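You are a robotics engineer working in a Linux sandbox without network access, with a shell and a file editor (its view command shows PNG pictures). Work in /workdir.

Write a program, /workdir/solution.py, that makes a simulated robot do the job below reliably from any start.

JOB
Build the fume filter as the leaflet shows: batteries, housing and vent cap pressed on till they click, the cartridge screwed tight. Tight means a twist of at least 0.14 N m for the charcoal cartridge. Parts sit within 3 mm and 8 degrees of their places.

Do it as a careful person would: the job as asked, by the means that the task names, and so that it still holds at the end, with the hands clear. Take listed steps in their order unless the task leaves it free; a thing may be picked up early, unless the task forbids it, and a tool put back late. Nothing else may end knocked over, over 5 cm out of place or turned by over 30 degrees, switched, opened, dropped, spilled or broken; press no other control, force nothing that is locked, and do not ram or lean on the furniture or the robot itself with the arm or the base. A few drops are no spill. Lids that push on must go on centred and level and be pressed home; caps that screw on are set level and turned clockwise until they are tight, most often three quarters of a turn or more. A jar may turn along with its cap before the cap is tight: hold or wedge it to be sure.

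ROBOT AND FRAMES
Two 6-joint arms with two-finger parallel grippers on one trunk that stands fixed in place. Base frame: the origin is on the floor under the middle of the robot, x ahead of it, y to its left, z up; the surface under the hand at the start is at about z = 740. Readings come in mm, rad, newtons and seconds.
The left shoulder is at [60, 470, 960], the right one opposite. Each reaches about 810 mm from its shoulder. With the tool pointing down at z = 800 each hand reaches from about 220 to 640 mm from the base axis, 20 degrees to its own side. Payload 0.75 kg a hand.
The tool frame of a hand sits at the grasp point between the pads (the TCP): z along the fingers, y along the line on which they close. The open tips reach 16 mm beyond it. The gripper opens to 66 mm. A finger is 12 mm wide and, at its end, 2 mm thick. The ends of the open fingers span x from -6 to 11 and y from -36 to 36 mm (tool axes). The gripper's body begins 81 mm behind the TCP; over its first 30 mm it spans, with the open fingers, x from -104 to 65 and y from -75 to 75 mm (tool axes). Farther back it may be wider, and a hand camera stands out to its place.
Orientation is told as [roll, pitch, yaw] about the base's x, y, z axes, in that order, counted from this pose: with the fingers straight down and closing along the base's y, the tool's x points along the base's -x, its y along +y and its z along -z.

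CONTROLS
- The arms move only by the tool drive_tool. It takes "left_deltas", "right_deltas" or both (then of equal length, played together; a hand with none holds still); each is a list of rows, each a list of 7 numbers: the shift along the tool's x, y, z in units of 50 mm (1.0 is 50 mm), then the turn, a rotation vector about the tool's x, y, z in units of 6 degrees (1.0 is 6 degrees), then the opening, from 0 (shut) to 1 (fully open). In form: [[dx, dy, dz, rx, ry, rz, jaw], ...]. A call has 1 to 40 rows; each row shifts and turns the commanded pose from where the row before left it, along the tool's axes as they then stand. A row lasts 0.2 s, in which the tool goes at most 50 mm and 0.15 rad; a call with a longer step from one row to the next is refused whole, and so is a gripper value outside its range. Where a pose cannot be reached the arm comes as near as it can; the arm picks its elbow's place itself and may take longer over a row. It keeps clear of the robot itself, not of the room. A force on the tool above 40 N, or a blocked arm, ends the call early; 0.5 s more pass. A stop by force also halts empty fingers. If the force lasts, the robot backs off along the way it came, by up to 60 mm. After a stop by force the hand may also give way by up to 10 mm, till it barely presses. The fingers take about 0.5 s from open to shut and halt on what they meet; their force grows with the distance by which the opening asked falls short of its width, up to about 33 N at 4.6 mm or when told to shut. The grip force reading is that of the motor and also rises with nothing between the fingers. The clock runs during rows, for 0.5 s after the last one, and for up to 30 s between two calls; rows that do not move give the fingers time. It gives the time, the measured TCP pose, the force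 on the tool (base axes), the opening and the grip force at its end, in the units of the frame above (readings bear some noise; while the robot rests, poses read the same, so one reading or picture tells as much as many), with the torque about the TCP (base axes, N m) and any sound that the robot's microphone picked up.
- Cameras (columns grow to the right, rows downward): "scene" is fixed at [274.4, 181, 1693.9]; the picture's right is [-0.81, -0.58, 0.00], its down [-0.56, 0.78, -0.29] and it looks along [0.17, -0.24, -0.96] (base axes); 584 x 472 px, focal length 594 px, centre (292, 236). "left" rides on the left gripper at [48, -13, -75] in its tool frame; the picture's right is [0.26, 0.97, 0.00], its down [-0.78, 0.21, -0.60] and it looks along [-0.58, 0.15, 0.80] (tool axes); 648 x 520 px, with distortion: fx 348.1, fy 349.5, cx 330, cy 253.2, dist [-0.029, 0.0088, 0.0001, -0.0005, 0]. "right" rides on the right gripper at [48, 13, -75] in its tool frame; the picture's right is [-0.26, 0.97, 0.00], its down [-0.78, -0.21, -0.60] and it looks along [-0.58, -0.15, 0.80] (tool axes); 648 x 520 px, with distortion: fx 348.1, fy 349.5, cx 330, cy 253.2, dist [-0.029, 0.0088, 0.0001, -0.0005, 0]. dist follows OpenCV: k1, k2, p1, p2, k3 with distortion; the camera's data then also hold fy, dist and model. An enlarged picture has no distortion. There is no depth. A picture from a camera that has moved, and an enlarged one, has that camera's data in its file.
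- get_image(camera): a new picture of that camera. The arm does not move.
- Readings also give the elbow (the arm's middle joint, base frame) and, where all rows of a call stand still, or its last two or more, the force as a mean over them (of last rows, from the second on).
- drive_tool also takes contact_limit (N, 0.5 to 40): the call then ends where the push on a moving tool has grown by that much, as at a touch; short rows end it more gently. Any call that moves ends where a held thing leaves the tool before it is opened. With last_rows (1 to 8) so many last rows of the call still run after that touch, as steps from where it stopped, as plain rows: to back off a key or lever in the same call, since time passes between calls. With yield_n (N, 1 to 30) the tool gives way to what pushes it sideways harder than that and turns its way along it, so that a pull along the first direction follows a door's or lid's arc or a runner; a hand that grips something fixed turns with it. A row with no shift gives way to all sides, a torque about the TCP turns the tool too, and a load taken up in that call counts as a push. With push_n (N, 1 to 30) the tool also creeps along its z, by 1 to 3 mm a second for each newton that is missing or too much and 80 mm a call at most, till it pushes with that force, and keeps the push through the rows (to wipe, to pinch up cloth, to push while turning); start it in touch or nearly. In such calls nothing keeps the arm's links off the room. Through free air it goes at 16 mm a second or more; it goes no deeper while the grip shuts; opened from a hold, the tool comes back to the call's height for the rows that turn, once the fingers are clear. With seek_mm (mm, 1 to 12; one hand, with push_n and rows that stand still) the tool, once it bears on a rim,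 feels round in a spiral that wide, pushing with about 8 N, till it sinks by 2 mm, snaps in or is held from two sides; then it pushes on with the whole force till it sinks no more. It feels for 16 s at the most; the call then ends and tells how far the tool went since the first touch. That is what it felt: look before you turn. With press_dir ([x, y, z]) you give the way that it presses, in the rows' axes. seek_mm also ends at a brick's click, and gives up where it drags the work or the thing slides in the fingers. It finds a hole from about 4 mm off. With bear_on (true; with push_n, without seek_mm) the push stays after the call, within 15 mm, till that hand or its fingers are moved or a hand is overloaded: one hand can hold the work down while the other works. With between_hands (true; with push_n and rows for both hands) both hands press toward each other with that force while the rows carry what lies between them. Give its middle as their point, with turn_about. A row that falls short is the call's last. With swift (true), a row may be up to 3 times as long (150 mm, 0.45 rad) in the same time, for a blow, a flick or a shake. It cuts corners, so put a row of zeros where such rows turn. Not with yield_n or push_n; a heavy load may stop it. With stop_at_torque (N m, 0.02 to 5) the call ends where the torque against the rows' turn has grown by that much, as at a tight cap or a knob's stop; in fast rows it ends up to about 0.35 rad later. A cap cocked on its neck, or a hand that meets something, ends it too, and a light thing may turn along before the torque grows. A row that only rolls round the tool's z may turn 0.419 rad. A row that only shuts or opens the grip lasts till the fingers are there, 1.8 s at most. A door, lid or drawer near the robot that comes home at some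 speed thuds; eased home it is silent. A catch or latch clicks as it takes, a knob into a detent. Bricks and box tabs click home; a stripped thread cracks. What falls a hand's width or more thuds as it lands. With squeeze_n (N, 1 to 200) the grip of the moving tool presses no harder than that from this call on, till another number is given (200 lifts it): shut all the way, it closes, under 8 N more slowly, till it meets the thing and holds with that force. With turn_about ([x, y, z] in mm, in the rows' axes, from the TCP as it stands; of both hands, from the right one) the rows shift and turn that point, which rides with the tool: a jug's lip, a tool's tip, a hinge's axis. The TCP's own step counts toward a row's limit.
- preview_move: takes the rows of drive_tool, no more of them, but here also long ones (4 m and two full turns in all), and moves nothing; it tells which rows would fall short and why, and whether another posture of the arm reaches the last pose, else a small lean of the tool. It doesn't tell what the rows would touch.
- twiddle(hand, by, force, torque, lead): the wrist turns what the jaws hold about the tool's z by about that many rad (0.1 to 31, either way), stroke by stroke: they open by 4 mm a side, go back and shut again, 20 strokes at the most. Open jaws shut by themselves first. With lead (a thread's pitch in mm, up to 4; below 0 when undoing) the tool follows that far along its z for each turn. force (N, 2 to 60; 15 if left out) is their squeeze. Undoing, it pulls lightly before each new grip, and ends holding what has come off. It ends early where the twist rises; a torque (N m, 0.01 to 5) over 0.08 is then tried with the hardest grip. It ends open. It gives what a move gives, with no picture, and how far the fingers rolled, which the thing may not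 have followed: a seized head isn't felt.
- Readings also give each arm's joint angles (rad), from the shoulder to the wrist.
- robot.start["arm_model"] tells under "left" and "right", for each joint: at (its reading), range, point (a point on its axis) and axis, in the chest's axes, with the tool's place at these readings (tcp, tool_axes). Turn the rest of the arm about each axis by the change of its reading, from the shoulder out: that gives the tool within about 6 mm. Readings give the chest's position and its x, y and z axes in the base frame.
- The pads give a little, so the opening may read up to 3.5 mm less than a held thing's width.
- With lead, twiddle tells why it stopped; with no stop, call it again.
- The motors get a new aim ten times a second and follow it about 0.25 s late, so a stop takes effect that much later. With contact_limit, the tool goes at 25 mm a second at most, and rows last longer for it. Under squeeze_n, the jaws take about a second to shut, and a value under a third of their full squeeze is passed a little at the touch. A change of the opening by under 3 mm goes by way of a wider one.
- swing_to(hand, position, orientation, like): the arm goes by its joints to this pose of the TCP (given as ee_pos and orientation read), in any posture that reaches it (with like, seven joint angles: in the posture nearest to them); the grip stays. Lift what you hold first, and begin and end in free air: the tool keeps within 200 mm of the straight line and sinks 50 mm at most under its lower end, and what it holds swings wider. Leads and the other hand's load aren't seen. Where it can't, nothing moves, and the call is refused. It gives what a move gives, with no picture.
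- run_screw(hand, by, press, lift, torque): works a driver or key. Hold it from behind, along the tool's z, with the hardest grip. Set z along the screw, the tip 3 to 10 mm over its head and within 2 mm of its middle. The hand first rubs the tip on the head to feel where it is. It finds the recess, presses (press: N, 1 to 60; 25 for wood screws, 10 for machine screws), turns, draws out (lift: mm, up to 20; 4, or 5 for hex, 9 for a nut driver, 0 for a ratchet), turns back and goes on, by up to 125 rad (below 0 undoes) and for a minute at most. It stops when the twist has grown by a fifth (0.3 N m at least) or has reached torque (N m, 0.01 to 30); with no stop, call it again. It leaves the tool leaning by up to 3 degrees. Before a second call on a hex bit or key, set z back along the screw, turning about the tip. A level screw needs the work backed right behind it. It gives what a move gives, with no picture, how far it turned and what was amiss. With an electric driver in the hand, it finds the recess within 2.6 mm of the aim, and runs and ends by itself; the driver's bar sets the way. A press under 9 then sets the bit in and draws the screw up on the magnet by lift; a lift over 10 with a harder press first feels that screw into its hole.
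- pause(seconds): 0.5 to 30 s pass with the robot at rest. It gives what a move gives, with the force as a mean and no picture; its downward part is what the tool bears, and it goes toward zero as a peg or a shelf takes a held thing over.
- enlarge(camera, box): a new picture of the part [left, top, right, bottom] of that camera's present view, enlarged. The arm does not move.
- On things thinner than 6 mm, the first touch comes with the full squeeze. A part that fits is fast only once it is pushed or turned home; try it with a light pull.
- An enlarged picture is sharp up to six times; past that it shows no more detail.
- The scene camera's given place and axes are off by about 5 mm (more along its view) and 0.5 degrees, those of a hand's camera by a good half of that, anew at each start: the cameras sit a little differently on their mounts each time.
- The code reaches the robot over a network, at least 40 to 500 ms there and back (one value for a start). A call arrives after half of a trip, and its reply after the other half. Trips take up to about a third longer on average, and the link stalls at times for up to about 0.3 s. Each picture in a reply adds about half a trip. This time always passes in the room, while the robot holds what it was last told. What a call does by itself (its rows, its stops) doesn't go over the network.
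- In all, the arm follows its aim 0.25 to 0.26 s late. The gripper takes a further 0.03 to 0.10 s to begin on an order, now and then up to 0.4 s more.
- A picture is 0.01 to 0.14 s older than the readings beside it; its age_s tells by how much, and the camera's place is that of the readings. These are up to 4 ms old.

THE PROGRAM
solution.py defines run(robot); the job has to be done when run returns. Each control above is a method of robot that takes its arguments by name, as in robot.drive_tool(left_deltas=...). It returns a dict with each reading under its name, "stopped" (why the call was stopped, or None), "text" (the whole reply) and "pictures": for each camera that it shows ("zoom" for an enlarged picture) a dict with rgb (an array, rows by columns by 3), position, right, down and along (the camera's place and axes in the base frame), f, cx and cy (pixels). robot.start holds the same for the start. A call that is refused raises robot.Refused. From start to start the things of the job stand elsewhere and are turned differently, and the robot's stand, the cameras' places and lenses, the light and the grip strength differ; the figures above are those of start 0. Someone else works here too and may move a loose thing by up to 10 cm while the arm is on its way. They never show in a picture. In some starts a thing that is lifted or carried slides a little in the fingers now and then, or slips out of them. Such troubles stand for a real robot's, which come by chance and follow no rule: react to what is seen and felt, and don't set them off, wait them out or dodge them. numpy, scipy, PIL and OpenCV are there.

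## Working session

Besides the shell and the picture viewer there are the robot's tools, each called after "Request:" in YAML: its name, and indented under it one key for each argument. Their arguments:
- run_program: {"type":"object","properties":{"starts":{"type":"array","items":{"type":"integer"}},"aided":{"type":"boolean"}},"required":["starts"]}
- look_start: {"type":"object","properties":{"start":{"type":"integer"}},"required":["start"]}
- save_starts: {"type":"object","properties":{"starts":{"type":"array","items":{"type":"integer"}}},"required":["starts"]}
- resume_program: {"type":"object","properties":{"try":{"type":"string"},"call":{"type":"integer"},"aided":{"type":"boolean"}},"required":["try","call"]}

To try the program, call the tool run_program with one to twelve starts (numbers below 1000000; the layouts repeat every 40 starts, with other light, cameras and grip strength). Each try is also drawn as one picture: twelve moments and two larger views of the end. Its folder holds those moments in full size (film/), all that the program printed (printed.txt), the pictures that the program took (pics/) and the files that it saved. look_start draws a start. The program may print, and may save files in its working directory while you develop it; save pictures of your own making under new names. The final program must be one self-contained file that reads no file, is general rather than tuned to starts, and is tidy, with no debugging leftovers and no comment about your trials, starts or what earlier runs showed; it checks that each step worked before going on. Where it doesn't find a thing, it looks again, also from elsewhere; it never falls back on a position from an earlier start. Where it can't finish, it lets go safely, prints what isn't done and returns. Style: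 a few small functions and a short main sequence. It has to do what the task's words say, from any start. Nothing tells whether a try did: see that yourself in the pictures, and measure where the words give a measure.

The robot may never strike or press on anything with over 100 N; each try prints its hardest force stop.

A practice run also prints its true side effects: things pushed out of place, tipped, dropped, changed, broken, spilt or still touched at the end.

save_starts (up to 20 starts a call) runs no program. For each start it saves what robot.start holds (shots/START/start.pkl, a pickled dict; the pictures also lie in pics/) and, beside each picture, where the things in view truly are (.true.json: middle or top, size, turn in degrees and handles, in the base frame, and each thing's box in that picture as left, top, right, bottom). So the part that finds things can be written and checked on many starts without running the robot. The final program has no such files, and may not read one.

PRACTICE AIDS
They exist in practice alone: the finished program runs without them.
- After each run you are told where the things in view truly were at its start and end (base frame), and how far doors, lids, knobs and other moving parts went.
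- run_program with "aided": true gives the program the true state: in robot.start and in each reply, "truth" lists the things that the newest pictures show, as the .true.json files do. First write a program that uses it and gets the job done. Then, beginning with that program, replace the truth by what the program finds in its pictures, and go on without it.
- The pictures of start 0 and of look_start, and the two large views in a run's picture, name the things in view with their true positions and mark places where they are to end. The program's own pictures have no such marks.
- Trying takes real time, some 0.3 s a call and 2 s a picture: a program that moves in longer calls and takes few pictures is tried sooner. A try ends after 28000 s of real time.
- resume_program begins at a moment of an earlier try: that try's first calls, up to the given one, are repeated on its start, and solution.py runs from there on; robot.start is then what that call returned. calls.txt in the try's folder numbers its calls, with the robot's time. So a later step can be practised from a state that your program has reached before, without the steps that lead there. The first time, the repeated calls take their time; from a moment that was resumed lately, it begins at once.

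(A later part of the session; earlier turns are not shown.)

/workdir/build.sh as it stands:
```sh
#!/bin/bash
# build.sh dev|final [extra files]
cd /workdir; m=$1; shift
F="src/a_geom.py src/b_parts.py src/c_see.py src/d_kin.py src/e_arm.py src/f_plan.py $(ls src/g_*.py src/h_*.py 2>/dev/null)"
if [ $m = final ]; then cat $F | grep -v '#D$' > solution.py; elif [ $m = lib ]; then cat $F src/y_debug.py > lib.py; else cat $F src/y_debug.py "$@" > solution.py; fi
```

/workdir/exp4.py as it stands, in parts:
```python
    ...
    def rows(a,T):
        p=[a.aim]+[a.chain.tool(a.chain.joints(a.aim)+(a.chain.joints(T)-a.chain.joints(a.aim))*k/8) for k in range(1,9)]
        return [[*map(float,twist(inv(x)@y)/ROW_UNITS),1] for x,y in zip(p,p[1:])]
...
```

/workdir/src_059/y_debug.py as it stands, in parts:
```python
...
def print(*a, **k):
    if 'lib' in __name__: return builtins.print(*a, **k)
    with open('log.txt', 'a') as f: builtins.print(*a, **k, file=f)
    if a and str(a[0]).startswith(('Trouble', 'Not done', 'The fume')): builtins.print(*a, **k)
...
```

Request:
resume_program:
  try: "059_start22"
  call: 372
  aided: true

```text
start 22: the program ran to its end; ended at 732 s after 15 calls; force stops 0; side effects: none; picture: runs/060_start22/film.png
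truly, at the start (base frame, mm): filter chassis middle [492.0, -9.0, 750.0], turned -16.0 degrees; filter fan middle [386.0, 220.0, 750.0], turned -86.0 degrees; dust filter middle [508.0, 131.0, 750.0], turned 120.0 degrees; battery pack middle [421.0, -159.0, 751.0], turned 149.0 degrees; battery pack middle [320.0, 25.0, 751.0], turned -143.0 degrees; filter housing middle [621.0, 146.0, 760.0], turned 87.0 degrees; charcoal cartridge middle [533.0, -156.0, 768.0], turned 65.0 degrees; vent cap middle [422.0, 116.0, 752.0], turned 48.0 degrees; locating cone middle [388.0, 337.0, 748.0], turned 90.0 degrees; pouring gate middle [480.0, 353.0, 749.0], turned -70.0 degrees; locating cone middle [400.0, 391.0, 748.0], turned 90.0 degrees; printed tram middle [488.0, 425.0, 751.0], turned -98.0 degrees; locating cone middle [388.0, 445.0, 748.0], turned 90.0 degrees; parting bed middle [583.0, 405.0, 751.0], turned -87.0 degrees; filter leaflet middle [805.0, 77.0, 873.0], turned -98.0 degrees
truly, at the end (base frame, mm): filter chassis middle [404.0, -70.0, 750.0], turned -17.0 degrees; filter fan middle [404.0, -70.0, 761.0], turned -107.0 degrees; dust filter middle [404.0, -70.0, 843.0], turned 60.0 degrees; filter housing middle [404.0, -70.0, 771.0], turned -17.0 degrees; charcoal cartridge middle [404.0, -70.0, 812.0], turned 19.0 degrees; vent cap middle [404.0, -70.0, 846.0], turned 50.0 degrees; locating cone middle [388.0, 445.0, 748.0], turned 90.0 degrees; locating cone middle [400.0, 391.0, 748.0], turned 90.0 degrees; locating cone middle [388.0, 337.0, 748.0], turned 90.0 degrees; printed tram middle [488.0, 425.0, 751.0], turned -98.0 degrees; pouring gate middle [480.0, 353.0, 749.0], turned -70.0 degrees; scrap tray middle [546.0, -555.0, 753.0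], turned 0.0 degrees; parting bed middle [583.0, 405.0, 751.0], turned -87.0 degrees; long mould wall middle [507.0, 805.0, 773.0], turned -90.0 degrees
The fume filter is built.
```

```bash
cd /workdir; ls runs | tail -3; cat runs/060_start22/log.txt; grep -n "grasp.arm.press" src/*.py
```

```text
059_start29
059_start63
060_start22
TRUTH 373 chas 404,-70,0 y-17; fan 404,-70,11 y-107; dust 404,-70,93 y60; batt 361,-57,11 y-16 TILT1; batt 447,-83,11 y162 TILT1; hous 404,-70,11 y-17; cart 404,-70,43 y19; vent 404,-70,94 y50;
      found chassis (0, 0.0) 1.07 [405.2 -69.8 740.0 | 0.0 0.0 163.0] 0
  #1      sight chassis 0.89 moved [-0.3 0.1 0.0 | 0.0 0.0 0.0] slack [3.1 -3.4 -1.5 | -0.1 1.5 -0.3]
  #2      sight chassis 0.85 moved [0.2 -0.0 0.0 | 0.0 0.0 0.0] slack [3.1 -3.4 -1.7 | -0.3 1.5 -0.4]
    reach chassis 7.0 [-1.9 -4.6 -6.6 | -0.9 0.4 -0.3]
  #3      sight chassis 0.87 moved [-0.2 0.0 0.0 | 0.0 0.0 0.0] slack [3.1 -3.4 -1.8 | -0.2 1.6 -0.5]
    reach chassis 7.0 [-0.2 -0.6 -2.1 | -0.2 0.1 0.1]
  #4      sight chassis 0.87 moved [0.0 -0.0 0.0 | 0.0 0.0 0.0] slack [3.1 -3.4 -1.8 | -0.2 1.5 -0.5]
    reach chassis 6 [-0.3 -0.6 -1.3 | -0.2 0.1 0.1]
      >> 724.6 right ['heard: snap']
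    pressed 6 [3.4, 2.3, 12.6]
  TIPS True -1.4
The vent cap is latched.
TRUTH 387 chas 404,-70,0 y-17; fan 404,-70,11 y-107; dust 404,-70,93 y60; batt 361,-57,11 y-16 TILT1; batt 447,-83,11 y162 TILT1; hous 404,-70,11 y-17; cart 404,-70,43 y19; vent 404,-70,93 y50;
      found chassis (0, 0.0) 1.07 [405.1 -69.8 740.0 | 0.0 0.0 163.0] 0
The fume filter is built.
src/h_main.py:113:        grasp.arm.press(force if bench.snaps() == snaps else 9)
```

```bash
cd /workdir; python - <<'E'
import glob,re
for f in sorted(glob.glob('runs/04[4-9]_start*/log.txt')+glob.glob('runs/05[0-9]_start*/log.txt')):
    L=open(f).read().splitlines()
    plan=None;last=None;rows=[]
    for l in L:
        if l.startswith('PLAN'):
            if rows and len(rows)>1: print(f.split('/')[1],plan); [print('    ',r) for r in rows]
            plan=l;rows=[]
        if 'line_up' in l: last=l.strip()[8:]
        if 'DOWN housing' in l: rows.append(last+' -> '+l.strip()[13:])
    if rows and len(rows)>1: print(f.split('/')[1],plan); [print('    ',r) for r in rows]
E
```

```text
044_start46 PLAN housing 1.6L8/56(1.1,1.1) True 101
     [0.1 -0.4 13.9 | -0.2 -0.0 -0.1] -> [1.0 -0.6 8.9 | -0.1 0.8 0.1] [-11.7, 15.2, 12.9]
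     [0.2 0.2 13.2 | 0.0 -0.1 -0.3] -> [0.5 -0.2 1.3 | 0.3 0.2 0.1] [-5.9, 8.9, 4.5]
044_start55 PLAN housing 4.0L32/56(1.5,0.9) True 263
     [-0.8 0.3 11.9 | 0.0 0.2 0.1] -> [1.5 -1.3 10.9 | -0.2 -0.0 0.2] [-6.9, 12.0, 10.0]
     [-0.4 0.7 13.3 | 0.3 -0.3 0.2] -> [0.6 -0.7 1.8 | 0.1 -0.1 -0.1] [-7.7, 12.0, 7.2]
045_start80 PLAN housing 3.4L24/56(0.9,1.5) True 140
     [0.4 0.1 14.4 | 0.0 -0.0 -0.2] -> [2.1 -1.0 10.5 | -0.3 -0.0 0.1] [-7.4, 4.6, 16.7]
     [-0.3 0.1 14.3 | -0.1 0.2 0.3] -> [0.8 0.3 2.0 | 0.0 -0.1 0.1] [-2.5, 2.7, 4.0]
045_start83 PLAN housing 2.2R24/56(1.0,1.4) True 123
     [0.3 0.2 15.3 | 0.0 -0.1 0.0] -> [1.8 0.9 5.5 | 0.2 3.1 -0.1] [-2.8, -2.3, 10.2]
     [-0.3 -0.2 13.3 | -0.2 0.1 0.3] -> [1.2 0.6 2.2 | 0.1 -0.3 -0.0] [-4.8, -7.3, 5.4]
056_start131 PLAN housing 4.1L40/56(1.6,1.0) True 166
     [0.3 0.6 14.2 | 0.3 -0.1 -0.2] -> [0.5 0.9 10.1 | -0.1 0.1 0.2] [-11.5, 16.5, 13.0]
     [-0.6 -0.3 14.2 | -0.2 0.3 0.2] -> [0.2 0.9 8.1 | -0.2 -0.5 -0.1] [-5.7, 5.7, 4.8]
     [-0.4 -0.2 13.7 | 0.1 0.1 -0.0] -> [-0.2 0.3 2.2 | 0.0 -0.1 -0.1] [-11.1, 12.3, 5.2]
059_start103 PLAN housing 2.2L24/56(1.4,1.1) True 173
     [0.4 -0.5 13.0 | 0.1 -0.1 0.1] -> [1.2 -0.2 9.6 | -0.1 0.2 0.2] [-7.5, 12.1, 10.4]
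     [0.2 -0.3 12.3 | -0.1 0.3 0.0] -> [1.7 0.2 9.6 | -0.1 0.6 0.4] [-5.0, 7.1, 13.2]
     [-0.1 -0.4 13.2 | 0.1 -0.1 -0.2] -> [1.2 -1.5 10.9 | -0.2 0.1 -0.4] [-5.5, 7.5, 7.4]
     [0.2 0.5 15.6 | 0.1 0.1 0.1] -> [4.8 -0.6 10.8 | -0.1 0.1 -0.3] [-4.1, 5.0, 11.0]
     [0.3 0.2 14.1 | -0.0 -0.2 -0.1] -> [2.8 -2.1 10.8 | 0.1 0.2 -0.3] [-4.3, 9.1, 10.7]
     [-1.0 0.4 14.5 | -0.1 -0.0 0.3] -> [3.3 -0.8 11.2 | -0.3 0.1 -0.3] [-6.1, 9.1, 8.5]
059_start28 PLAN housing 4.2R40/56(1.1,1.1) True 124
     [-0.3 0.3 15.6 | -0.2 0.0 0.1] -> [-1.2 -0.4 5.6 | -0.5 3.3 0.3] [-9.0, -11.8, 10.8]
     [0.1 0.1 12.7 | -0.2 0.3 -0.1] -> [3.9 -0.5 9.6 | -0.6 -0.4 0.1] [-5.0, -5.1, 8.1]
     [-0.2 -0.6 14.6 | -0.0 -0.0 -0.2] -> [2.0 -1.8 10.2 | -0.7 -0.3 0.3] [-8.0, -9.4, 11.2]
     [-0.1 -0.6 13.5 | 0.0 0.1 0.2] -> [3.3 0.4 4.3 | -0.3 1.8 -0.1] [-0.6, 0.4, 3.5]
     [-0.4 -0.1 14.3 | 0.1 0.2 -0.1] -> [3.3 -2.8 6.1 | 0.7 -4.0 -0.7] [-6.6, -8.2, 7.8]
     [0.7 -0.4 15.3 | -0.0 -0.2 -0.2] -> [-0.7 0.4 6.0 | -0.5 3.4 0.3] [-8.7, -12.3, 9.8]
```

```bash
cd /workdir; ./build.sh final; python -m py_compile solution.py && wc -l solution.py; grep -n -i "debug\|truth\|pickle\|open(\|#D\|show(\|desc(\|checkpoint\|Counted" solution.py; python -m pyflakes solution.py 2>&1 | head; cp solution.py sol_061.py; rm -rf src_061; cp -r src src_061; sed -n 1,60p solution.py
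```

```text
1578 solution.py
python3.13: No module named pyflakes
"""Builds the fume filter: fan, batteries, housing, cartridge, dust filter and vent cap.

The scene camera maps the parts. Every grasp and every placement is then steered by the hand's
camera, which fits the outlines of known shapes. Lengths are in mm; poses are 4 x 4 matrices.
"""
import contextlib
import copy
import functools
import itertools
from typing import NamedTuple

import cv2
import numpy as np
from scipy.spatial import ConvexHull
from scipy.spatial.transform import Rotation

TABLE = 740.0
BENCH = np.array([(180, 690), (-370, 420)])  # the span in x and y where the parts are looked for
TIGHT = 0.14  # N m
HANDS = ("left", "right")
DOWN = np.diag([-1.0, 1.0, -1.0])
deg = np.radians


class Trouble(Exception):
    """A step did not go as it should."""


# ---------------------------------------------------------------- poses

def pose(place=(0, 0, 0), axes=np.eye(3)):
    T = np.eye(4)
    T[:3, :3], T[:3, 3] = axes, place
    return T


def turn(vector):
    return Rotation.from_rotvec(vector).as_matrix()


def turn_of(axes):
    return Rotation.from_matrix(axes[:3, :3]).as_rotvec()


def shift(x=0, y=0, z=0):
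    return pose((x, y, z))


def spin(angle):
    return pose(axes=turn((0, 0, angle)))


def flat(x, y, yaw, z=TABLE):
    return shift(x, y, z) @ spin(yaw)


def inv(T):
    return pose(-T[:3, :3].T @ T[:3, 3], T[:3, :3].T)
```

Request:
run_program:
  starts: [30,31,32,33,34,35,36,37,38,39]

```text
start 30: the program ran to its end; ended at 686 s after 413 calls; force stops 0; side effects: none; picture: runs/061_start30/film.png
truly, at the start (base frame, mm): filter chassis middle [466.0, 3.0, 750.0], turned -3.0 degrees; filter fan middle [433.0, 112.0, 750.0], turned 57.0 degrees; dust filter middle [327.0, 115.0, 750.0], turned -63.0 degrees; battery pack middle [426.0, -184.0, 751.0], turned -153.0 degrees; battery pack middle [507.0, -200.0, 751.0], turned 99.0 degrees; filter housing middle [484.0, 189.0, 760.0], turned -175.0 degrees; charcoal cartridge middle [392.0, -103.0, 768.0], turned -105.0 degrees; vent cap middle [303.0, -151.0, 752.0], turned -11.0 degrees; locating cone middle [288.0, 337.0, 748.0], turned 90.0 degrees; pouring gate middle [380.0, 353.0, 749.0], turned -70.0 degrees; filter leaflet middle [698.0, 6.0, 873.0], turned -88.0 degrees; locating cone middle [300.0, 391.0, 748.0], turned 90.0 degrees; scrap tray middle [446.0, -555.0, 753.0], turned 0.0 degrees
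truly, at the end (base frame, mm): filter chassis middle [361.0, 41.0, 750.0], turned -5.0 degrees; filter housing middle [361.0, 41.0, 771.0], turned 175.0 degrees; charcoal cartridge middle [361.0, 41.0, 812.0], turned -109.0 degrees; vent cap middle [361.0, 41.0, 846.0], turned -27.0 degrees; locating cone middle [288.0, 445.0, 748.0], turned 90.0 degrees; locating cone middle [300.0, 391.0, 748.0], turned 90.0 degrees; printed tram middle [388.0, 425.0, 751.0], turned -98.0 degrees; locating cone middle [288.0, 337.0, 748.0], turned 90.0 degrees; pouring gate middle [380.0, 353.0, 749.0], turned -70.0 degrees; scrap tray middle [446.0, -555.0, 753.0], turned 0.0 degrees; parting bed middle [483.0, 405.0, 751.0], turned -87.0 degrees; thumb nut middle [386.0, -765.0, 794.0], turned -90.0 degrees; vat wall middle [386.0, -855.0, 780.0], turned -90.0 degrees; mould leaflet middle [667.0, 600.0, 873.0], turned -90.0 degrees; seal frame middle [386.0, -855.0, 762.0], turned -90.0 degrees; new film middle [386.0, -855.0, 753.0], turned -90.0 degrees
The fan is in place.
The battery is latched.
The battery is latched.
The housing is latched.
The cartridge is in place.
The cartridge bears a twist of 0.55 N m.
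The dust filter is in place.
The vent cap is in place.
The vent cap is latched.
The fume filter is built.

start 31: the program ran to its end; ended at 675 s after 391 calls; force stops 0; side effects: none; picture: runs/061_start31/film.png
truly, at the start (base frame, mm): filter chassis middle [354.0, 100.0, 750.0], turned -32.0 degrees; filter fan middle [519.0, 73.0, 750.0], turned 18.0 degrees; dust filter middle [433.0, 228.0, 750.0], turned -135.0 degrees; battery pack middle [452.0, -195.0, 751.0], turned 170.0 degrees; battery pack middle [603.0, -159.0, 751.0], turned 148.0 degrees; filter housing middle [561.0, 228.0, 760.0], turned 80.0 degrees; charcoal cartridge middle [496.0, -128.0, 768.0], turned 1.0 degrees; vent cap middle [600.0, -38.0, 752.0], turned 179.0 degrees; locating cone middle [388.0, 337.0, 748.0], turned 90.0 degrees; locating cone middle [400.0, 391.0, 748.0], turned 90.0 degrees; pouring gate middle [480.0, 353.0, 749.0], turned -70.0 degrees; locating cone middle [388.0, 445.0, 748.0], turned 90.0 degrees
truly, at the end (base frame, mm): filter chassis middle [349.0, 101.0, 750.0], turned -35.0 degrees; filter housing middle [349.0, 101.0, 771.0], turned 145.0 degrees; charcoal cartridge middle [349.0, 101.0, 812.0], turned 39.0 degrees; vent cap middle [349.0, 101.0, 846.0], turned -148.0 degrees; locating cone middle [388.0, 445.0, 748.0], turned 90.0 degrees; locating cone middle [400.0, 391.0, 748.0], turned 90.0 degrees; locating cone middle [388.0, 337.0, 748.0], turned 90.0 degrees; printed tram middle [488.0, 425.0, 751.0], turned -98.0 degrees; pouring gate middle [480.0, 353.0, 749.0], turned -70.0 degrees; scrap tray middle [546.0, -555.0, 753.0], turned 0.0 degrees; parting bed middle [583.0, 405.0, 751.0], turned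 -87.0 degrees; thumb nut middle [486.0, -765.0, 794.0], turned -90.0 degrees
The fan is in place.
The battery is latched.
The battery is latched.
The housing is latched.
The cartridge is in place.
The cartridge bears a twist of 0.49 N m.
The dust filter is in place.
The vent cap is in place.
The vent cap is latched.
The fume filter is built.

start 32: the program ran to its end; ended at 552 s after 327 calls; force stops 0; side effects: none; picture: runs/061_start32/film.png
truly, at the start (base frame, mm): filter chassis middle [310.0, 14.0, 750.0], turned -89.0 degrees; filter fan middle [350.0, 131.0, 750.0], turned 91.0 degrees; dust filter middle [474.0, 4.0, 750.0], turned -78.0 degrees; battery pack middle [537.0, -197.0, 751.0], turned -97.0 degrees; battery pack middle [365.0, -146.0, 751.0], turned -70.0 degrees; filter housing middle [469.0, 154.0, 760.0], turned -100.0 degrees; charcoal cartridge middle [514.0, -83.0, 768.0], turned 66.0 degrees; vent cap middle [358.0, -237.0, 752.0], turned 109.0 degrees; locating cone middle [288.0, 287.0, 748.0], turned 90.0 degrees; pouring gate middle [380.0, 303.0, 749.0], turned -70.0 degrees; locating cone middle [300.0, 341.0, 748.0], turned 90.0 degrees; locating cone middle [288.0, 395.0, 748.0], turned 90.0 degrees; printed tram middle [388.0, 375.0, 751.0], turned -98.0 degrees
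truly, at the end (base frame, mm): filter chassis middle [308.0, 11.0, 750.0], turned -90.0 degrees; filter housing middle [308.0, 11.0, 771.0], turned -89.0 degrees; charcoal cartridge middle [308.0, 11.0, 812.0], turned 75.0 degrees; vent cap middle [308.0, 11.0, 846.0], turned 135.0 degrees; locating cone middle [288.0, 395.0, 748.0], turned 90.0 degrees; locating cone middle [300.0, 341.0, 748.0], turned 90.0 degrees; printed tram middle [388.0, 375.0, 751.0], turned -98.0 degrees; locating cone middle [288.0, 287.0, 748.0], turned 90.0 degrees; pouring gate middle [380.0, 303.0, 749.0], turned -70.0 degrees; scrap tray middle [446.0, -605.0, 753.0], turned 0.0 degrees; parting bed middle [483.0, 355.0, 751.0], turned -87.0 degrees; thumb nut middle [386.0, -815.0, 794.0], turned -90.0 degrees; mould leaflet middle [667.0, 550.0, 873.0], turned -90.0 degrees
The fan is in place.
The battery is latched.
The battery is latched.
The housing is latched.
The cartridge is in place.
The cartridge bears a twist of 0.51 N m.
The dust filter is in place.
The vent cap is in place.
The vent cap is latched.
The fume filter is built.

start 33: the program ran to its end; ended at 690 s after 349 calls; force stops 0; side effects: none; picture: runs/061_start33/film.png
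truly, at the start (base frame, mm): filter chassis middle [416.0, -69.0, 750.0], turned -175.0 degrees; filter fan middle [380.0, 136.0, 750.0], turned 150.0 degrees; dust filter middle [523.0, 53.0, 750.0], turned -3.0 degrees; battery pack middle [320.0, -192.0, 751.0], turned 140.0 degrees; battery pack middle [619.0, -179.0, 751.0], turned 13.0 degrees; filter housing middle [580.0, 219.0, 760.0], turned -18.0 degrees; charcoal cartridge middle [446.0, -176.0, 768.0], turned 92.0 degrees; vent cap middle [610.0, 30.0, 752.0], turned 32.0 degrees; locating cone middle [388.0, 337.0, 748.0], turned 90.0 degrees; pouring gate middle [480.0, 353.0, 749.0], turned -70.0 degrees; locating cone middle [400.0, 391.0, 748.0], turned 90.0 degrees; locating cone middle [388.0, 445.0, 748.0], turned 90.0 degrees; printed tram middle [488.0, 425.0, 751.0], turned -98.0 degrees
truly, at the end (base frame, mm): filter chassis middle [415.0, -72.0, 750.0], turned -177.0 degrees; filter housing middle [415.0, -72.0, 771.0], turned -177.0 degrees; charcoal cartridge middle [415.0, -72.0, 812.0], turned 91.0 degrees; vent cap middle [415.0, -72.0, 846.0], turned 2.0 degrees; locating cone middle [400.0, 391.0, 748.0], turned 90.0 degrees; locating cone middle [388.0, 337.0, 748.0], turned 90.0 degrees; printed tram middle [488.0, 425.0, 751.0], turned -98.0 degrees; pouring gate middle [480.0, 353.0, 749.0], turned -70.0 degrees; scrap tray middle [546.0, -555.0, 753.0], turned 0.0 degrees; parting bed middle [583.0, 405.0, 751.0], turned -87.0 degrees
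The fan is in place.
The battery is latched.
The battery is latched.
The housing is latched.
The cartridge is in place.
The cartridge bears a twist of 0.55 N m.
The dust filter is in place.
The vent cap is in place.
The vent cap is latched.
The fume filter is built.

start 34: the program ran to its end; ended at 889 s after 454 calls; force stops 0; side effects: none; picture: runs/061_start34/film.png
truly, at the start (base frame, mm): filter chassis middle [382.0, 26.0, 750.0], turned 91.0 degrees; filter fan middle [295.0, 89.0, 750.0], turned 157.0 degrees; dust filter middle [423.0, -128.0, 750.0], turned -165.0 degrees; battery pack middle [286.0, -127.0, 751.0], turned -116.0 degrees; battery pack middle [302.0, -186.0, 751.0], turned 9.0 degrees; filter housing middle [476.0, 111.0, 760.0], turned -87.0 degrees; charcoal cartridge middle [489.0, -200.0, 768.0], turned -40.0 degrees; vent cap middle [381.0, -227.0, 752.0], turned 71.0 degrees; locating cone middle [288.0, 287.0, 748.0], turned 90.0 degrees; pouring gate middle [380.0, 303.0, 749.0], turned -70.0 degrees; filter leaflet middle [712.0, -9.0, 873.0], turned -84.0 degrees; printed tram middle [388.0, 375.0, 751.0], turned -98.0 degrees; parting bed middle [483.0, 355.0, 751.0], turned -87.0 degrees; scrap tray middle [446.0, -605.0, 753.0], turned 0.0 degrees
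truly, at the end (base frame, mm): filter chassis middle [378.0, 30.0, 750.0], turned 88.0 degrees; filter housing middle [378.0, 30.0, 771.0], turned -92.0 degrees; charcoal cartridge middle [378.0, 30.0, 812.0], turned -20.0 degrees; vent cap middle [378.0, 30.0, 846.0], turned 110.0 degrees; locating cone middle [288.0, 395.0, 748.0], turned 90.0 degrees; locating cone middle [300.0, 341.0, 748.0], turned 90.0 degrees; printed tram middle [388.0, 375.0, 751.0], turned -98.0 degrees; locating cone middle [288.0, 287.0, 748.0], turned 90.0 degrees; pouring gate middle [380.0, 303.0, 749.0], turned -70.0 degrees; scrap tray middle [446.0, -605.0, 753.0], turned 0.0 degrees; parting bed middle [483.0, 355.0, 751.0], turned -87.0 degrees; thumb nut middle [386.0, -815.0, 794.0], turned -90.0 degrees; mould leaflet middle [666.0, 550.0, 873.0], turned -90.0 degrees
The fan is in place.
Trouble: the right arm fell short: stopped in row 6 (right hand): the held thing left the tool; the commanded pose is now the measured one
Trouble: the battery is not where it was
The battery is latched.
The battery is latched.
The housing is latched.
The cartridge is in place.
The cartridge bears a twist of 0.40 N m.
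The dust filter is in place.
The vent cap is in place.
The vent cap is latched.
The fume filter is built.

start 35: the program ran to its end; ended at 723 s after 392 calls; force stops 0; side effects: none; picture: runs/061_start35/film.png
truly, at the start (base frame, mm): filter chassis middle [402.0, -9.0, 750.0], turned 83.0 degrees; filter fan middle [294.0, -12.0, 750.0], turned 33.0 degrees; dust filter middle [326.0, 214.0, 750.0], turned 137.0 degrees; battery pack middle [318.0, 97.0, 751.0], turned -49.0 degrees; battery pack middle [492.0, -146.0, 751.0], turned 101.0 degrees; filter housing middle [442.0, 163.0, 760.0], turned -36.0 degrees; charcoal cartridge middle [492.0, -34.0, 768.0], turned -91.0 degrees; vent cap middle [387.0, -220.0, 752.0], turned 62.0 degrees; locating cone middle [338.0, 287.0, 748.0], turned 90.0 degrees; pouring gate middle [430.0, 303.0, 749.0], turned -70.0 degrees; locating cone middle [350.0, 341.0, 748.0], turned 90.0 degrees; printed tram middle [438.0, 375.0, 751.0], turned -98.0 degrees; locating cone middle [338.0, 395.0, 748.0], turned 90.0 degrees; parting bed middle [533.0, 355.0, 751.0], turned -87.0 degrees; filter leaflet middle [715.0, -25.0, 873.0], turned -93.0 degrees
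truly, at the end (base frame, mm): filter chassis middle [371.0, -56.0, 750.0], turned 82.0 degrees; dust filter middle [372.0, -56.0, 843.0], turned 155.0 degrees; filter housing middle [371.0, -56.0, 771.0], turned -98.0 degrees; charcoal cartridge middle [371.0, -56.0, 812.0], turned -77.0 degrees; vent cap middle [371.0, -56.0, 846.0], turned 82.0 degrees; locating cone middle [338.0, 395.0, 748.0], turned 90.0 degrees; slotted block middle [388.0, 755.0, 749.0], turned -90.0 degrees; locating cone middle [350.0, 341.0, 748.0], turned 90.0 degrees; scrap tray middle [496.0, -605.0, 753.0], turned 0.0 degrees; printed tram middle [438.0, 375.0, 751.0], turned -98.0 degrees; locating cone middle [338.0, 287.0, 748.0], turned 90.0 degrees; pouring gate middle [430.0, 303.0, 749.0], turned -70.0 degrees; thumb nut middle [436.0, -815.0, 794.0], turned -90.0 degrees; parting bed middle [533.0, 355.0, 751.0], turned -87.0 degrees
The fan is in place.
The battery is latched.
The battery is latched.
The housing is latched.
The cartridge is in place.
The cartridge bears a twist of 0.57 N m.
The dust filter is in place.
The vent cap is in place.
The vent cap is latched.
The fume filter is built.

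start 36: the program ran to its end; ended at 904 s after 422 calls; force stops 0; side effects: none; picture: runs/061_start36/film.png
truly, at the start (base frame, mm): filter chassis middle [467.0, 48.0, 750.0], turned -176.0 degrees; filter fan middle [358.0, 333.0, 750.0], turned 20.0 degrees; dust filter middle [461.0, 193.0, 750.0], turned 4.0 degrees; battery pack middle [506.0, -87.0, 751.0], turned -94.0 degrees; battery pack middle [433.0, -152.0, 751.0], turned 147.0 degrees; filter housing middle [353.0, 218.0, 760.0], turned -158.0 degrees; charcoal cartridge middle [396.0, -78.0, 768.0], turned 33.0 degrees; vent cap middle [569.0, -148.0, 752.0], turned -1.0 degrees; locating cone middle [338.0, 387.0, 748.0], turned 90.0 degrees; pouring gate middle [430.0, 403.0, 749.0], turned -70.0 degrees; locating cone middle [350.0, 441.0, 748.0], turned 90.0 degrees
truly, at the end (base frame, mm): filter chassis middle [436.0, 92.0, 750.0], turned -176.0 degrees; filter housing middle [436.0, 92.0, 771.0], turned -176.0 degrees; charcoal cartridge middle [436.0, 92.0, 812.0], turned 77.0 degrees; vent cap middle [436.0, 92.0, 846.0], turned 49.0 degrees; locating cone middle [350.0, 441.0, 748.0], turned 90.0 degrees; printed tram middle [438.0, 475.0, 751.0], turned -98.0 degrees; locating cone middle [338.0, 387.0, 748.0], turned 90.0 degrees; scrap tray middle [496.0, -505.0, 753.0], turned 0.0 degrees; pouring gate middle [430.0, 403.0, 749.0], turned -70.0 degrees; parting bed middle [533.0, 455.0, 751.0], turned -87.0 degrees; vat wall middle [436.0, -805.0, 780.0], turned -90.0 degrees; seal frame middle [436.0, -805.0, 762.0], turned -90.0 degrees; new film middle [436.0, -805.0, 753.0], turned -90.0 degrees; vat foot middle [436.0, -805.0, 765.0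], turned -90.0 degrees
The fan is in place.
Trouble: the battery is not where it was
The battery is latched.
The battery is latched.
The housing is latched.
The cartridge is in place.
The cartridge bears a twist of 0.48 N m.
The dust filter is in place.
The vent cap is in place.
The vent cap is latched.
The fume filter is built.

start 37: the program ran to its end; ended at 644 s after 342 calls; force stops 0; side effects: none; picture: runs/061_start37/film.png
truly, at the start (base frame, mm): filter chassis middle [477.0, -58.0, 750.0], turned 53.0 degrees; filter fan middle [418.0, 70.0, 750.0], turned -140.0 degrees; dust filter middle [499.0, -207.0, 750.0], turned -160.0 degrees; battery pack middle [276.0, -28.0, 751.0], turned 168.0 degrees; battery pack middle [372.0, -240.0, 751.0], turned 175.0 degrees; filter housing middle [520.0, 119.0, 760.0], turned 78.0 degrees; charcoal cartridge middle [297.0, -228.0, 768.0], turned -128.0 degrees; vent cap middle [357.0, -100.0, 752.0], turned 78.0 degrees; locating cone middle [338.0, 237.0, 748.0], turned 90.0 degrees; pouring gate middle [430.0, 253.0, 749.0], turned -70.0 degrees; locating cone middle [350.0, 291.0, 748.0], turned 90.0 degrees; printed tram middle [438.0, 325.0, 751.0], turned -98.0 degrees; locating cone middle [338.0, 345.0, 748.0], turned 90.0 degrees; parting bed middle [533.0, 305.0, 751.0], turned -87.0 degrees; filter leaflet middle [725.0, -46.0, 873.0], turned -103.0 degrees; scrap tray middle [496.0, -655.0, 753.0], turned 0.0 degrees
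truly, at the end (base frame, mm): filter chassis middle [457.0, -130.0, 750.0], turned 46.0 degrees; battery pack middle [488.0, -98.0, 762.0], turned -134.0 degrees; battery pack middle [425.0, -162.0, 762.0], turned -134.0 degrees; filter housing middle [457.0, -130.0, 771.0], turned 46.0 degrees; charcoal cartridge middle [457.0, -130.0, 812.0], turned -131.0 degrees; vent cap middle [457.0, -130.0, 846.0], turned -22.0 degrees; locating cone middle [338.0, 345.0, 748.0], turned 90.0 degrees; locating cone middle [350.0, 291.0, 748.0], turned 90.0 degrees; printed tram middle [438.0, 325.0, 751.0], turned -98.0 degrees; locating cone middle [338.0, 237.0, 748.0], turned 90.0 degrees; long mould wall middle [411.0, 705.0, 773.0], turned -90.0 degrees; slotted block middle [388.0, 705.0, 749.0], turned -90.0 degrees; pouring gate middle [430.0, 253.0, 749.0], turned -70.0 degrees; long mould wall middle [457.0, 705.0, 773.0], turned -90.0 degrees; scrap tray middle [496.0, -655.0, 753.0], turned 0.0 degrees; parting bed middle [533.0, 305.0, 751.0], turned -87.0 degrees
Trouble: the chassis is not where it was
The fan is in place.
The battery is latched.
The battery is latched.
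The housing is latched.
The cartridge is in place.
The cartridge bears a twist of 0.46 N m.
The dust filter is in place.
The vent cap is in place.
The vent cap is latched.
The fume filter is built.

start 38: the program ran to its end; ended at 569 s after 335 calls; force stops 0; side effects: none; picture: runs/061_start38/film.png
truly, at the start (base frame, mm): filter chassis middle [338.0, 11.0, 750.0], turned -156.0 degrees; filter fan middle [380.0, 275.0, 750.0], turned -89.0 degrees; dust filter middle [494.0, -3.0, 750.0], turned -151.0 degrees; battery pack middle [513.0, -178.0, 751.0], turned 143.0 degrees; battery pack middle [323.0, -155.0, 751.0], turned 119.0 degrees; filter housing middle [427.0, 180.0, 760.0], turned 12.0 degrees; charcoal cartridge middle [477.0, -108.0, 768.0], turned -15.0 degrees; vent cap middle [496.0, 74.0, 752.0], turned 95.0 degrees; locating cone middle [288.0, 337.0, 748.0], turned 90.0 degrees; pouring gate middle [380.0, 353.0, 749.0], turned -70.0 degrees
truly, at the end (base frame, mm): filter chassis middle [337.0, 8.0, 750.0], turned -158.0 degrees; filter housing middle [337.0, 8.0, 771.0], turned 22.0 degrees; charcoal cartridge middle [337.0, 8.0, 812.0], turned -17.0 degrees; vent cap middle [337.0, 8.0, 846.0], turned 67.0 degrees; locating cone middle [288.0, 445.0, 748.0], turned 90.0 degrees; locating cone middle [300.0, 391.0, 748.0], turned 90.0 degrees; printed tram middle [388.0, 425.0, 751.0], turned -98.0 degrees; scrap tray middle [446.0, -555.0, 753.0], turned 0.0 degrees; locating cone middle [288.0, 337.0, 748.0], turned 90.0 degrees; pouring gate middle [380.0, 353.0, 749.0], turned -70.0 degrees; parting bed middle [483.0, 405.0, 751.0], turned -87.0 degrees; thumb nut middle [386.0, -765.0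, 794.0], turned -90.0 degrees; mould leaflet middle [667.0, 600.0, 873.0], turned -90.0 degrees
Trouble: the fan is not where it was
The fan is in place.
The battery is latched.
The battery is latched.
The housing is latched.
The cartridge is in place.
The cartridge bears a twist of 0.47 N m.
The dust filter is in place.
The vent cap is in place.
The vent cap is latched.
The fume filter is built.

start 39: the program ran to its end; ended at 704 s after 389 calls; force stops 0; side effects: none; picture: runs/061_start39/film.png
truly, at the start (base frame, mm): filter chassis middle [395.0, 52.0, 750.0], turned 113.0 degrees; filter fan middle [374.0, 218.0, 750.0], turned 166.0 degrees; dust filter middle [444.0, -78.0, 750.0], turned -180.0 degrees; battery pack middle [563.0, -92.0, 751.0], turned 103.0 degrees; battery pack middle [561.0, -192.0, 751.0], turned 5.0 degrees; filter housing middle [520.0, 196.0, 760.0], turned 78.0 degrees; charcoal cartridge middle [614.0, 72.0, 768.0], turned -10.0 degrees; vent cap middle [559.0, -16.0, 752.0], turned 78.0 degrees; locating cone middle [388.0, 337.0, 748.0], turned 90.0 degrees; pouring gate middle [480.0, 353.0, 749.0], turned -70.0 degrees; locating cone middle [400.0, 391.0, 748.0], turned 90.0 degrees; locating cone middle [388.0, 445.0, 748.0], turned 90.0 degrees; printed tram middle [488.0, 425.0, 751.0], turned -98.0 degrees
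truly, at the end (base frame, mm): filter chassis middle [392.0, 54.0, 750.0], turned 112.0 degrees; filter housing middle [392.0, 54.0, 771.0], turned 112.0 degrees; charcoal cartridge middle [392.0, 54.0, 812.0], turned -51.0 degrees; vent cap middle [392.0, 54.0, 846.0], turned 112.0 degrees; locating cone middle [388.0, 445.0, 748.0], turned 90.0 degrees; locating cone middle [400.0, 391.0, 748.0], turned 90.0 degrees; locating cone middle [388.0, 337.0, 748.0], turned 90.0 degrees; printed tram middle [488.0, 425.0, 751.0], turned -98.0 degrees; scrap tray middle [546.0, -555.0, 753.0], turned 0.0 degrees; pouring gate middle [480.0, 353.0, 749.0], turned -70.0 degrees; thumb nut middle [486.0, -765.0, 794.0], turned -90.0 degrees; parting bed middle [583.0, 405.0, 751.0], turned -87.0 degrees
The fan is in place.
The battery is latched.
The battery is latched.
The housing is latched.
The cartridge is in place.
The cartridge bears a twist of 0.40 N m.
The dust filter is in place.
The vent cap is in place.
The vent cap is latched.
The fume filter is built.
```

```bash
cd /workdir; cmp solution.py runs/061_start30/solution.py && echo same; ls runs/061_start34 runs/061_start34/film; cat runs/061_start34/printed.txt; cat mont.py; grep -n -i "left the tool\|thud\|pop\|crack" runs/061_start3*/calls.txt | head -20
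```

```text
same
runs/061_start34:
calls.txt
film
film.png
pics
printed.txt
solution.py

runs/061_start34/film:
00_0s.png
01_45s.png
02_70s.png
03_113s.png
04_148s.png
05_218s.png
06_279s.png
07_386s.png
08_478s.png
09_660s.png
10_774s.png
11_889s.png
The fan is in place.
Trouble: the right arm fell short: stopped in row 6 (right hand): the held thing left the tool; the commanded pose is now the measured one
Trouble: the battery is not where it was
The battery is latched.
The battery is latched.
The housing is latched.
The cartridge is in place.
The cartridge bears a twist of 0.40 N m.
The dust filter is in place.
The vent cap is in place.
The vent cap is latched.
The fume filter is built.
import sys
from PIL import Image, ImageDraw
def mont(files,out,cols=2,scale=1.0,label=True):
    ims=[Image.open(f).convert('RGB') for f in files]
    w=max(i.width for i in ims);h=max(i.height for i in ims)
    w=int(w*scale);h=int(h*scale)
    rows=(len(ims)+cols-1)//cols
    M=Image.new('RGB',(w*cols,h*rows))
    for k,i in enumerate(ims):
        i=i.resize((int(i.width*scale),int(i.height*scale)),Image.LANCZOS)
        if label: ImageDraw.Draw(i).text((3,3),'/'.join(files[k].split('/')[-3:]),fill=(255,255,0))
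        M.paste(i,((k%cols)*w,(k//cols)*h))
    M.save(out)
if __name__=='__main__':
    mont(sys.argv[4:],sys.argv[1],int(sys.argv[2]),float(sys.argv[3]))
```

View /workdir/runs/061_start34/film.png

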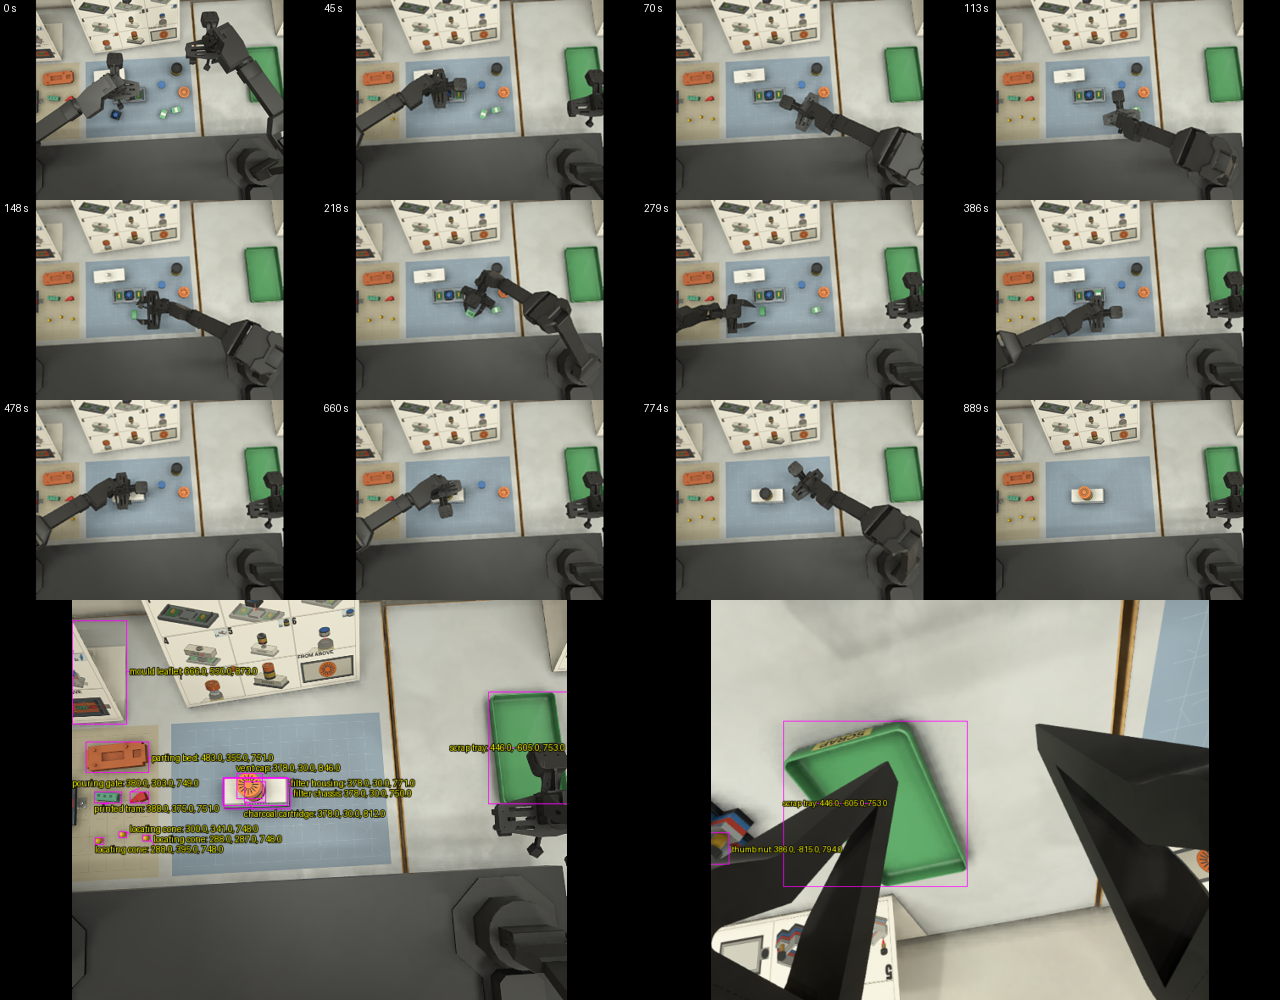

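```bash
cd /workdir; python - <<'E'
import glob
from PIL import Image, ImageDraw
ims=[]
for s in range(30,40):
    f=sorted(glob.glob(f'runs/061_start{s}/film/*.png'))[-1]
    i=Image.open(f).convert('RGB'); ImageDraw.Draw(i).text((5,5),f'start {s}',fill=(255,0,0)); ims.append(i)
w=max(i.width for i in ims);h=max(i.height for i in ims); print(w,h)
M=Image.new('RGB',(w*4,h*3))
for k,i in enumerate(ims): M.paste(i,((k%4)*w,(k//4)*h))
M.resize((1900,int(1900*M.height/M.width)),Image.LANCZOS).save('ends061.png')
E
sed -n 22,50p runs/061_start34/calls.txt | cut -c1-220; ls runs/061_start34/pics | grep png | head -40
```

```text
640 400
22 46.6 s drive_tool
23 48.4 s drive_tool
24 48.6 s get_image
25 50.9 s drive_tool
26 51.1 s get_image
27 53.0 s drive_tool
28 54.5 s drive_tool
29 54.8 s get_image
30 57.4 s drive_tool
31 58.9 s drive_tool
32 63.9 s drive_tool
33 64.2 s enlarge
34 70.2 s drive_tool
35 70.4 s get_image
36 72.8 s drive_tool
37 73.0 s get_image
38 75.2 s drive_tool
39 75.4 s get_image
40 78.3 s drive_tool
41 80.1 s drive_tool
42 80.3 s get_image
43 82.9 s drive_tool
44 85.4 s drive_tool
45 88.0 s drive_tool
46 89.6 s drive_tool
47 91.1 s drive_tool
48 93.3 s drive_tool
49 97.7 s drive_tool
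50 97.9 s enlarge
000_left.png
000_right.png
000_scene.png
004_zoom.png
008_left.png
010_left.png
013_left.png
015_left.png
019_left.png
024_left.png
030_left.png
033_left.png
036_left.png
042_zoom.png
045_right.png
047_right.png
049_right.png
053_right.png
064_zoom.png
067_right.png
069_right.png
071_right.png
075_right.png
080_right.png
090_zoom.png
094_right.png
096_right.png
098_right.png
102_right.png
108_right.png
118_zoom.png
122_right.png
124_right.png
126_right.png
130_right.png
136_right.png
145_zoom.png
149_left.png
152_zoom.png
156_left.png
```

View /workdir/ends061.png

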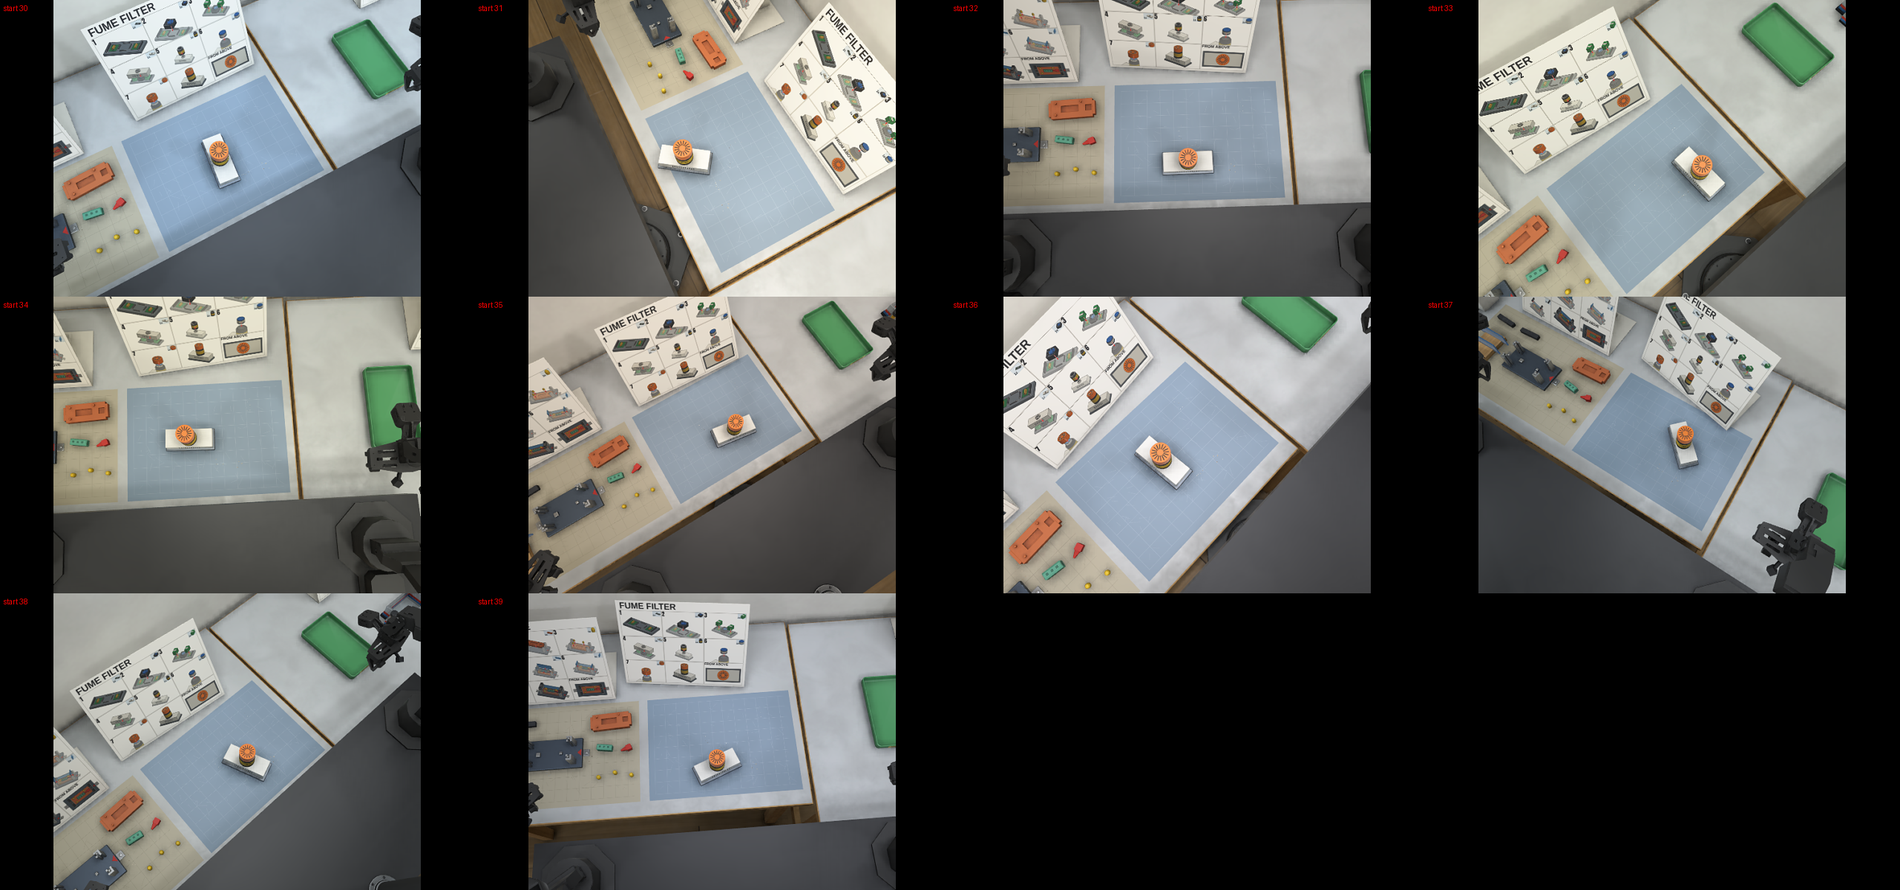

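```bash
cd /workdir; for s in 34 36 37 38; do echo $s $(ls runs/061_start$s/pics | grep 'zoom.png' | head -9); done
python mont.py m.png 4 0.55 $(ls runs/061_start34/pics/*zoom.png | sed -n 3,10p) $(ls runs/061_start36/pics/*zoom.png | sed -n 2,5p) $(ls runs/061_start37/pics/*zoom.png | sed -n 1,2p) $(ls runs/061_start38/pics/*zoom.png | sed -n 1,2p)
```

```text
34 004_zoom.png 042_zoom.png 064_zoom.png 090_zoom.png 118_zoom.png 145_zoom.png 152_zoom.png 178_zoom.png 206_zoom.png
36 005_zoom.png 028_zoom.png 068_zoom.png 076_zoom.png 103_zoom.png 141_zoom.png 166_zoom.png 199_zoom.png 253_zoom.png
37 004_zoom.png 010_zoom.png 044_zoom.png 091_zoom.png 129_zoom.png 160_zoom.png 195_zoom.png 315_zoom.png 345_zoom.png
38 004_zoom.png 012_zoom.png 053_zoom.png 088_zoom.png 128_zoom.png 163_zoom.png 300_zoom.png 331_zoom.png 367_zoom.png
```

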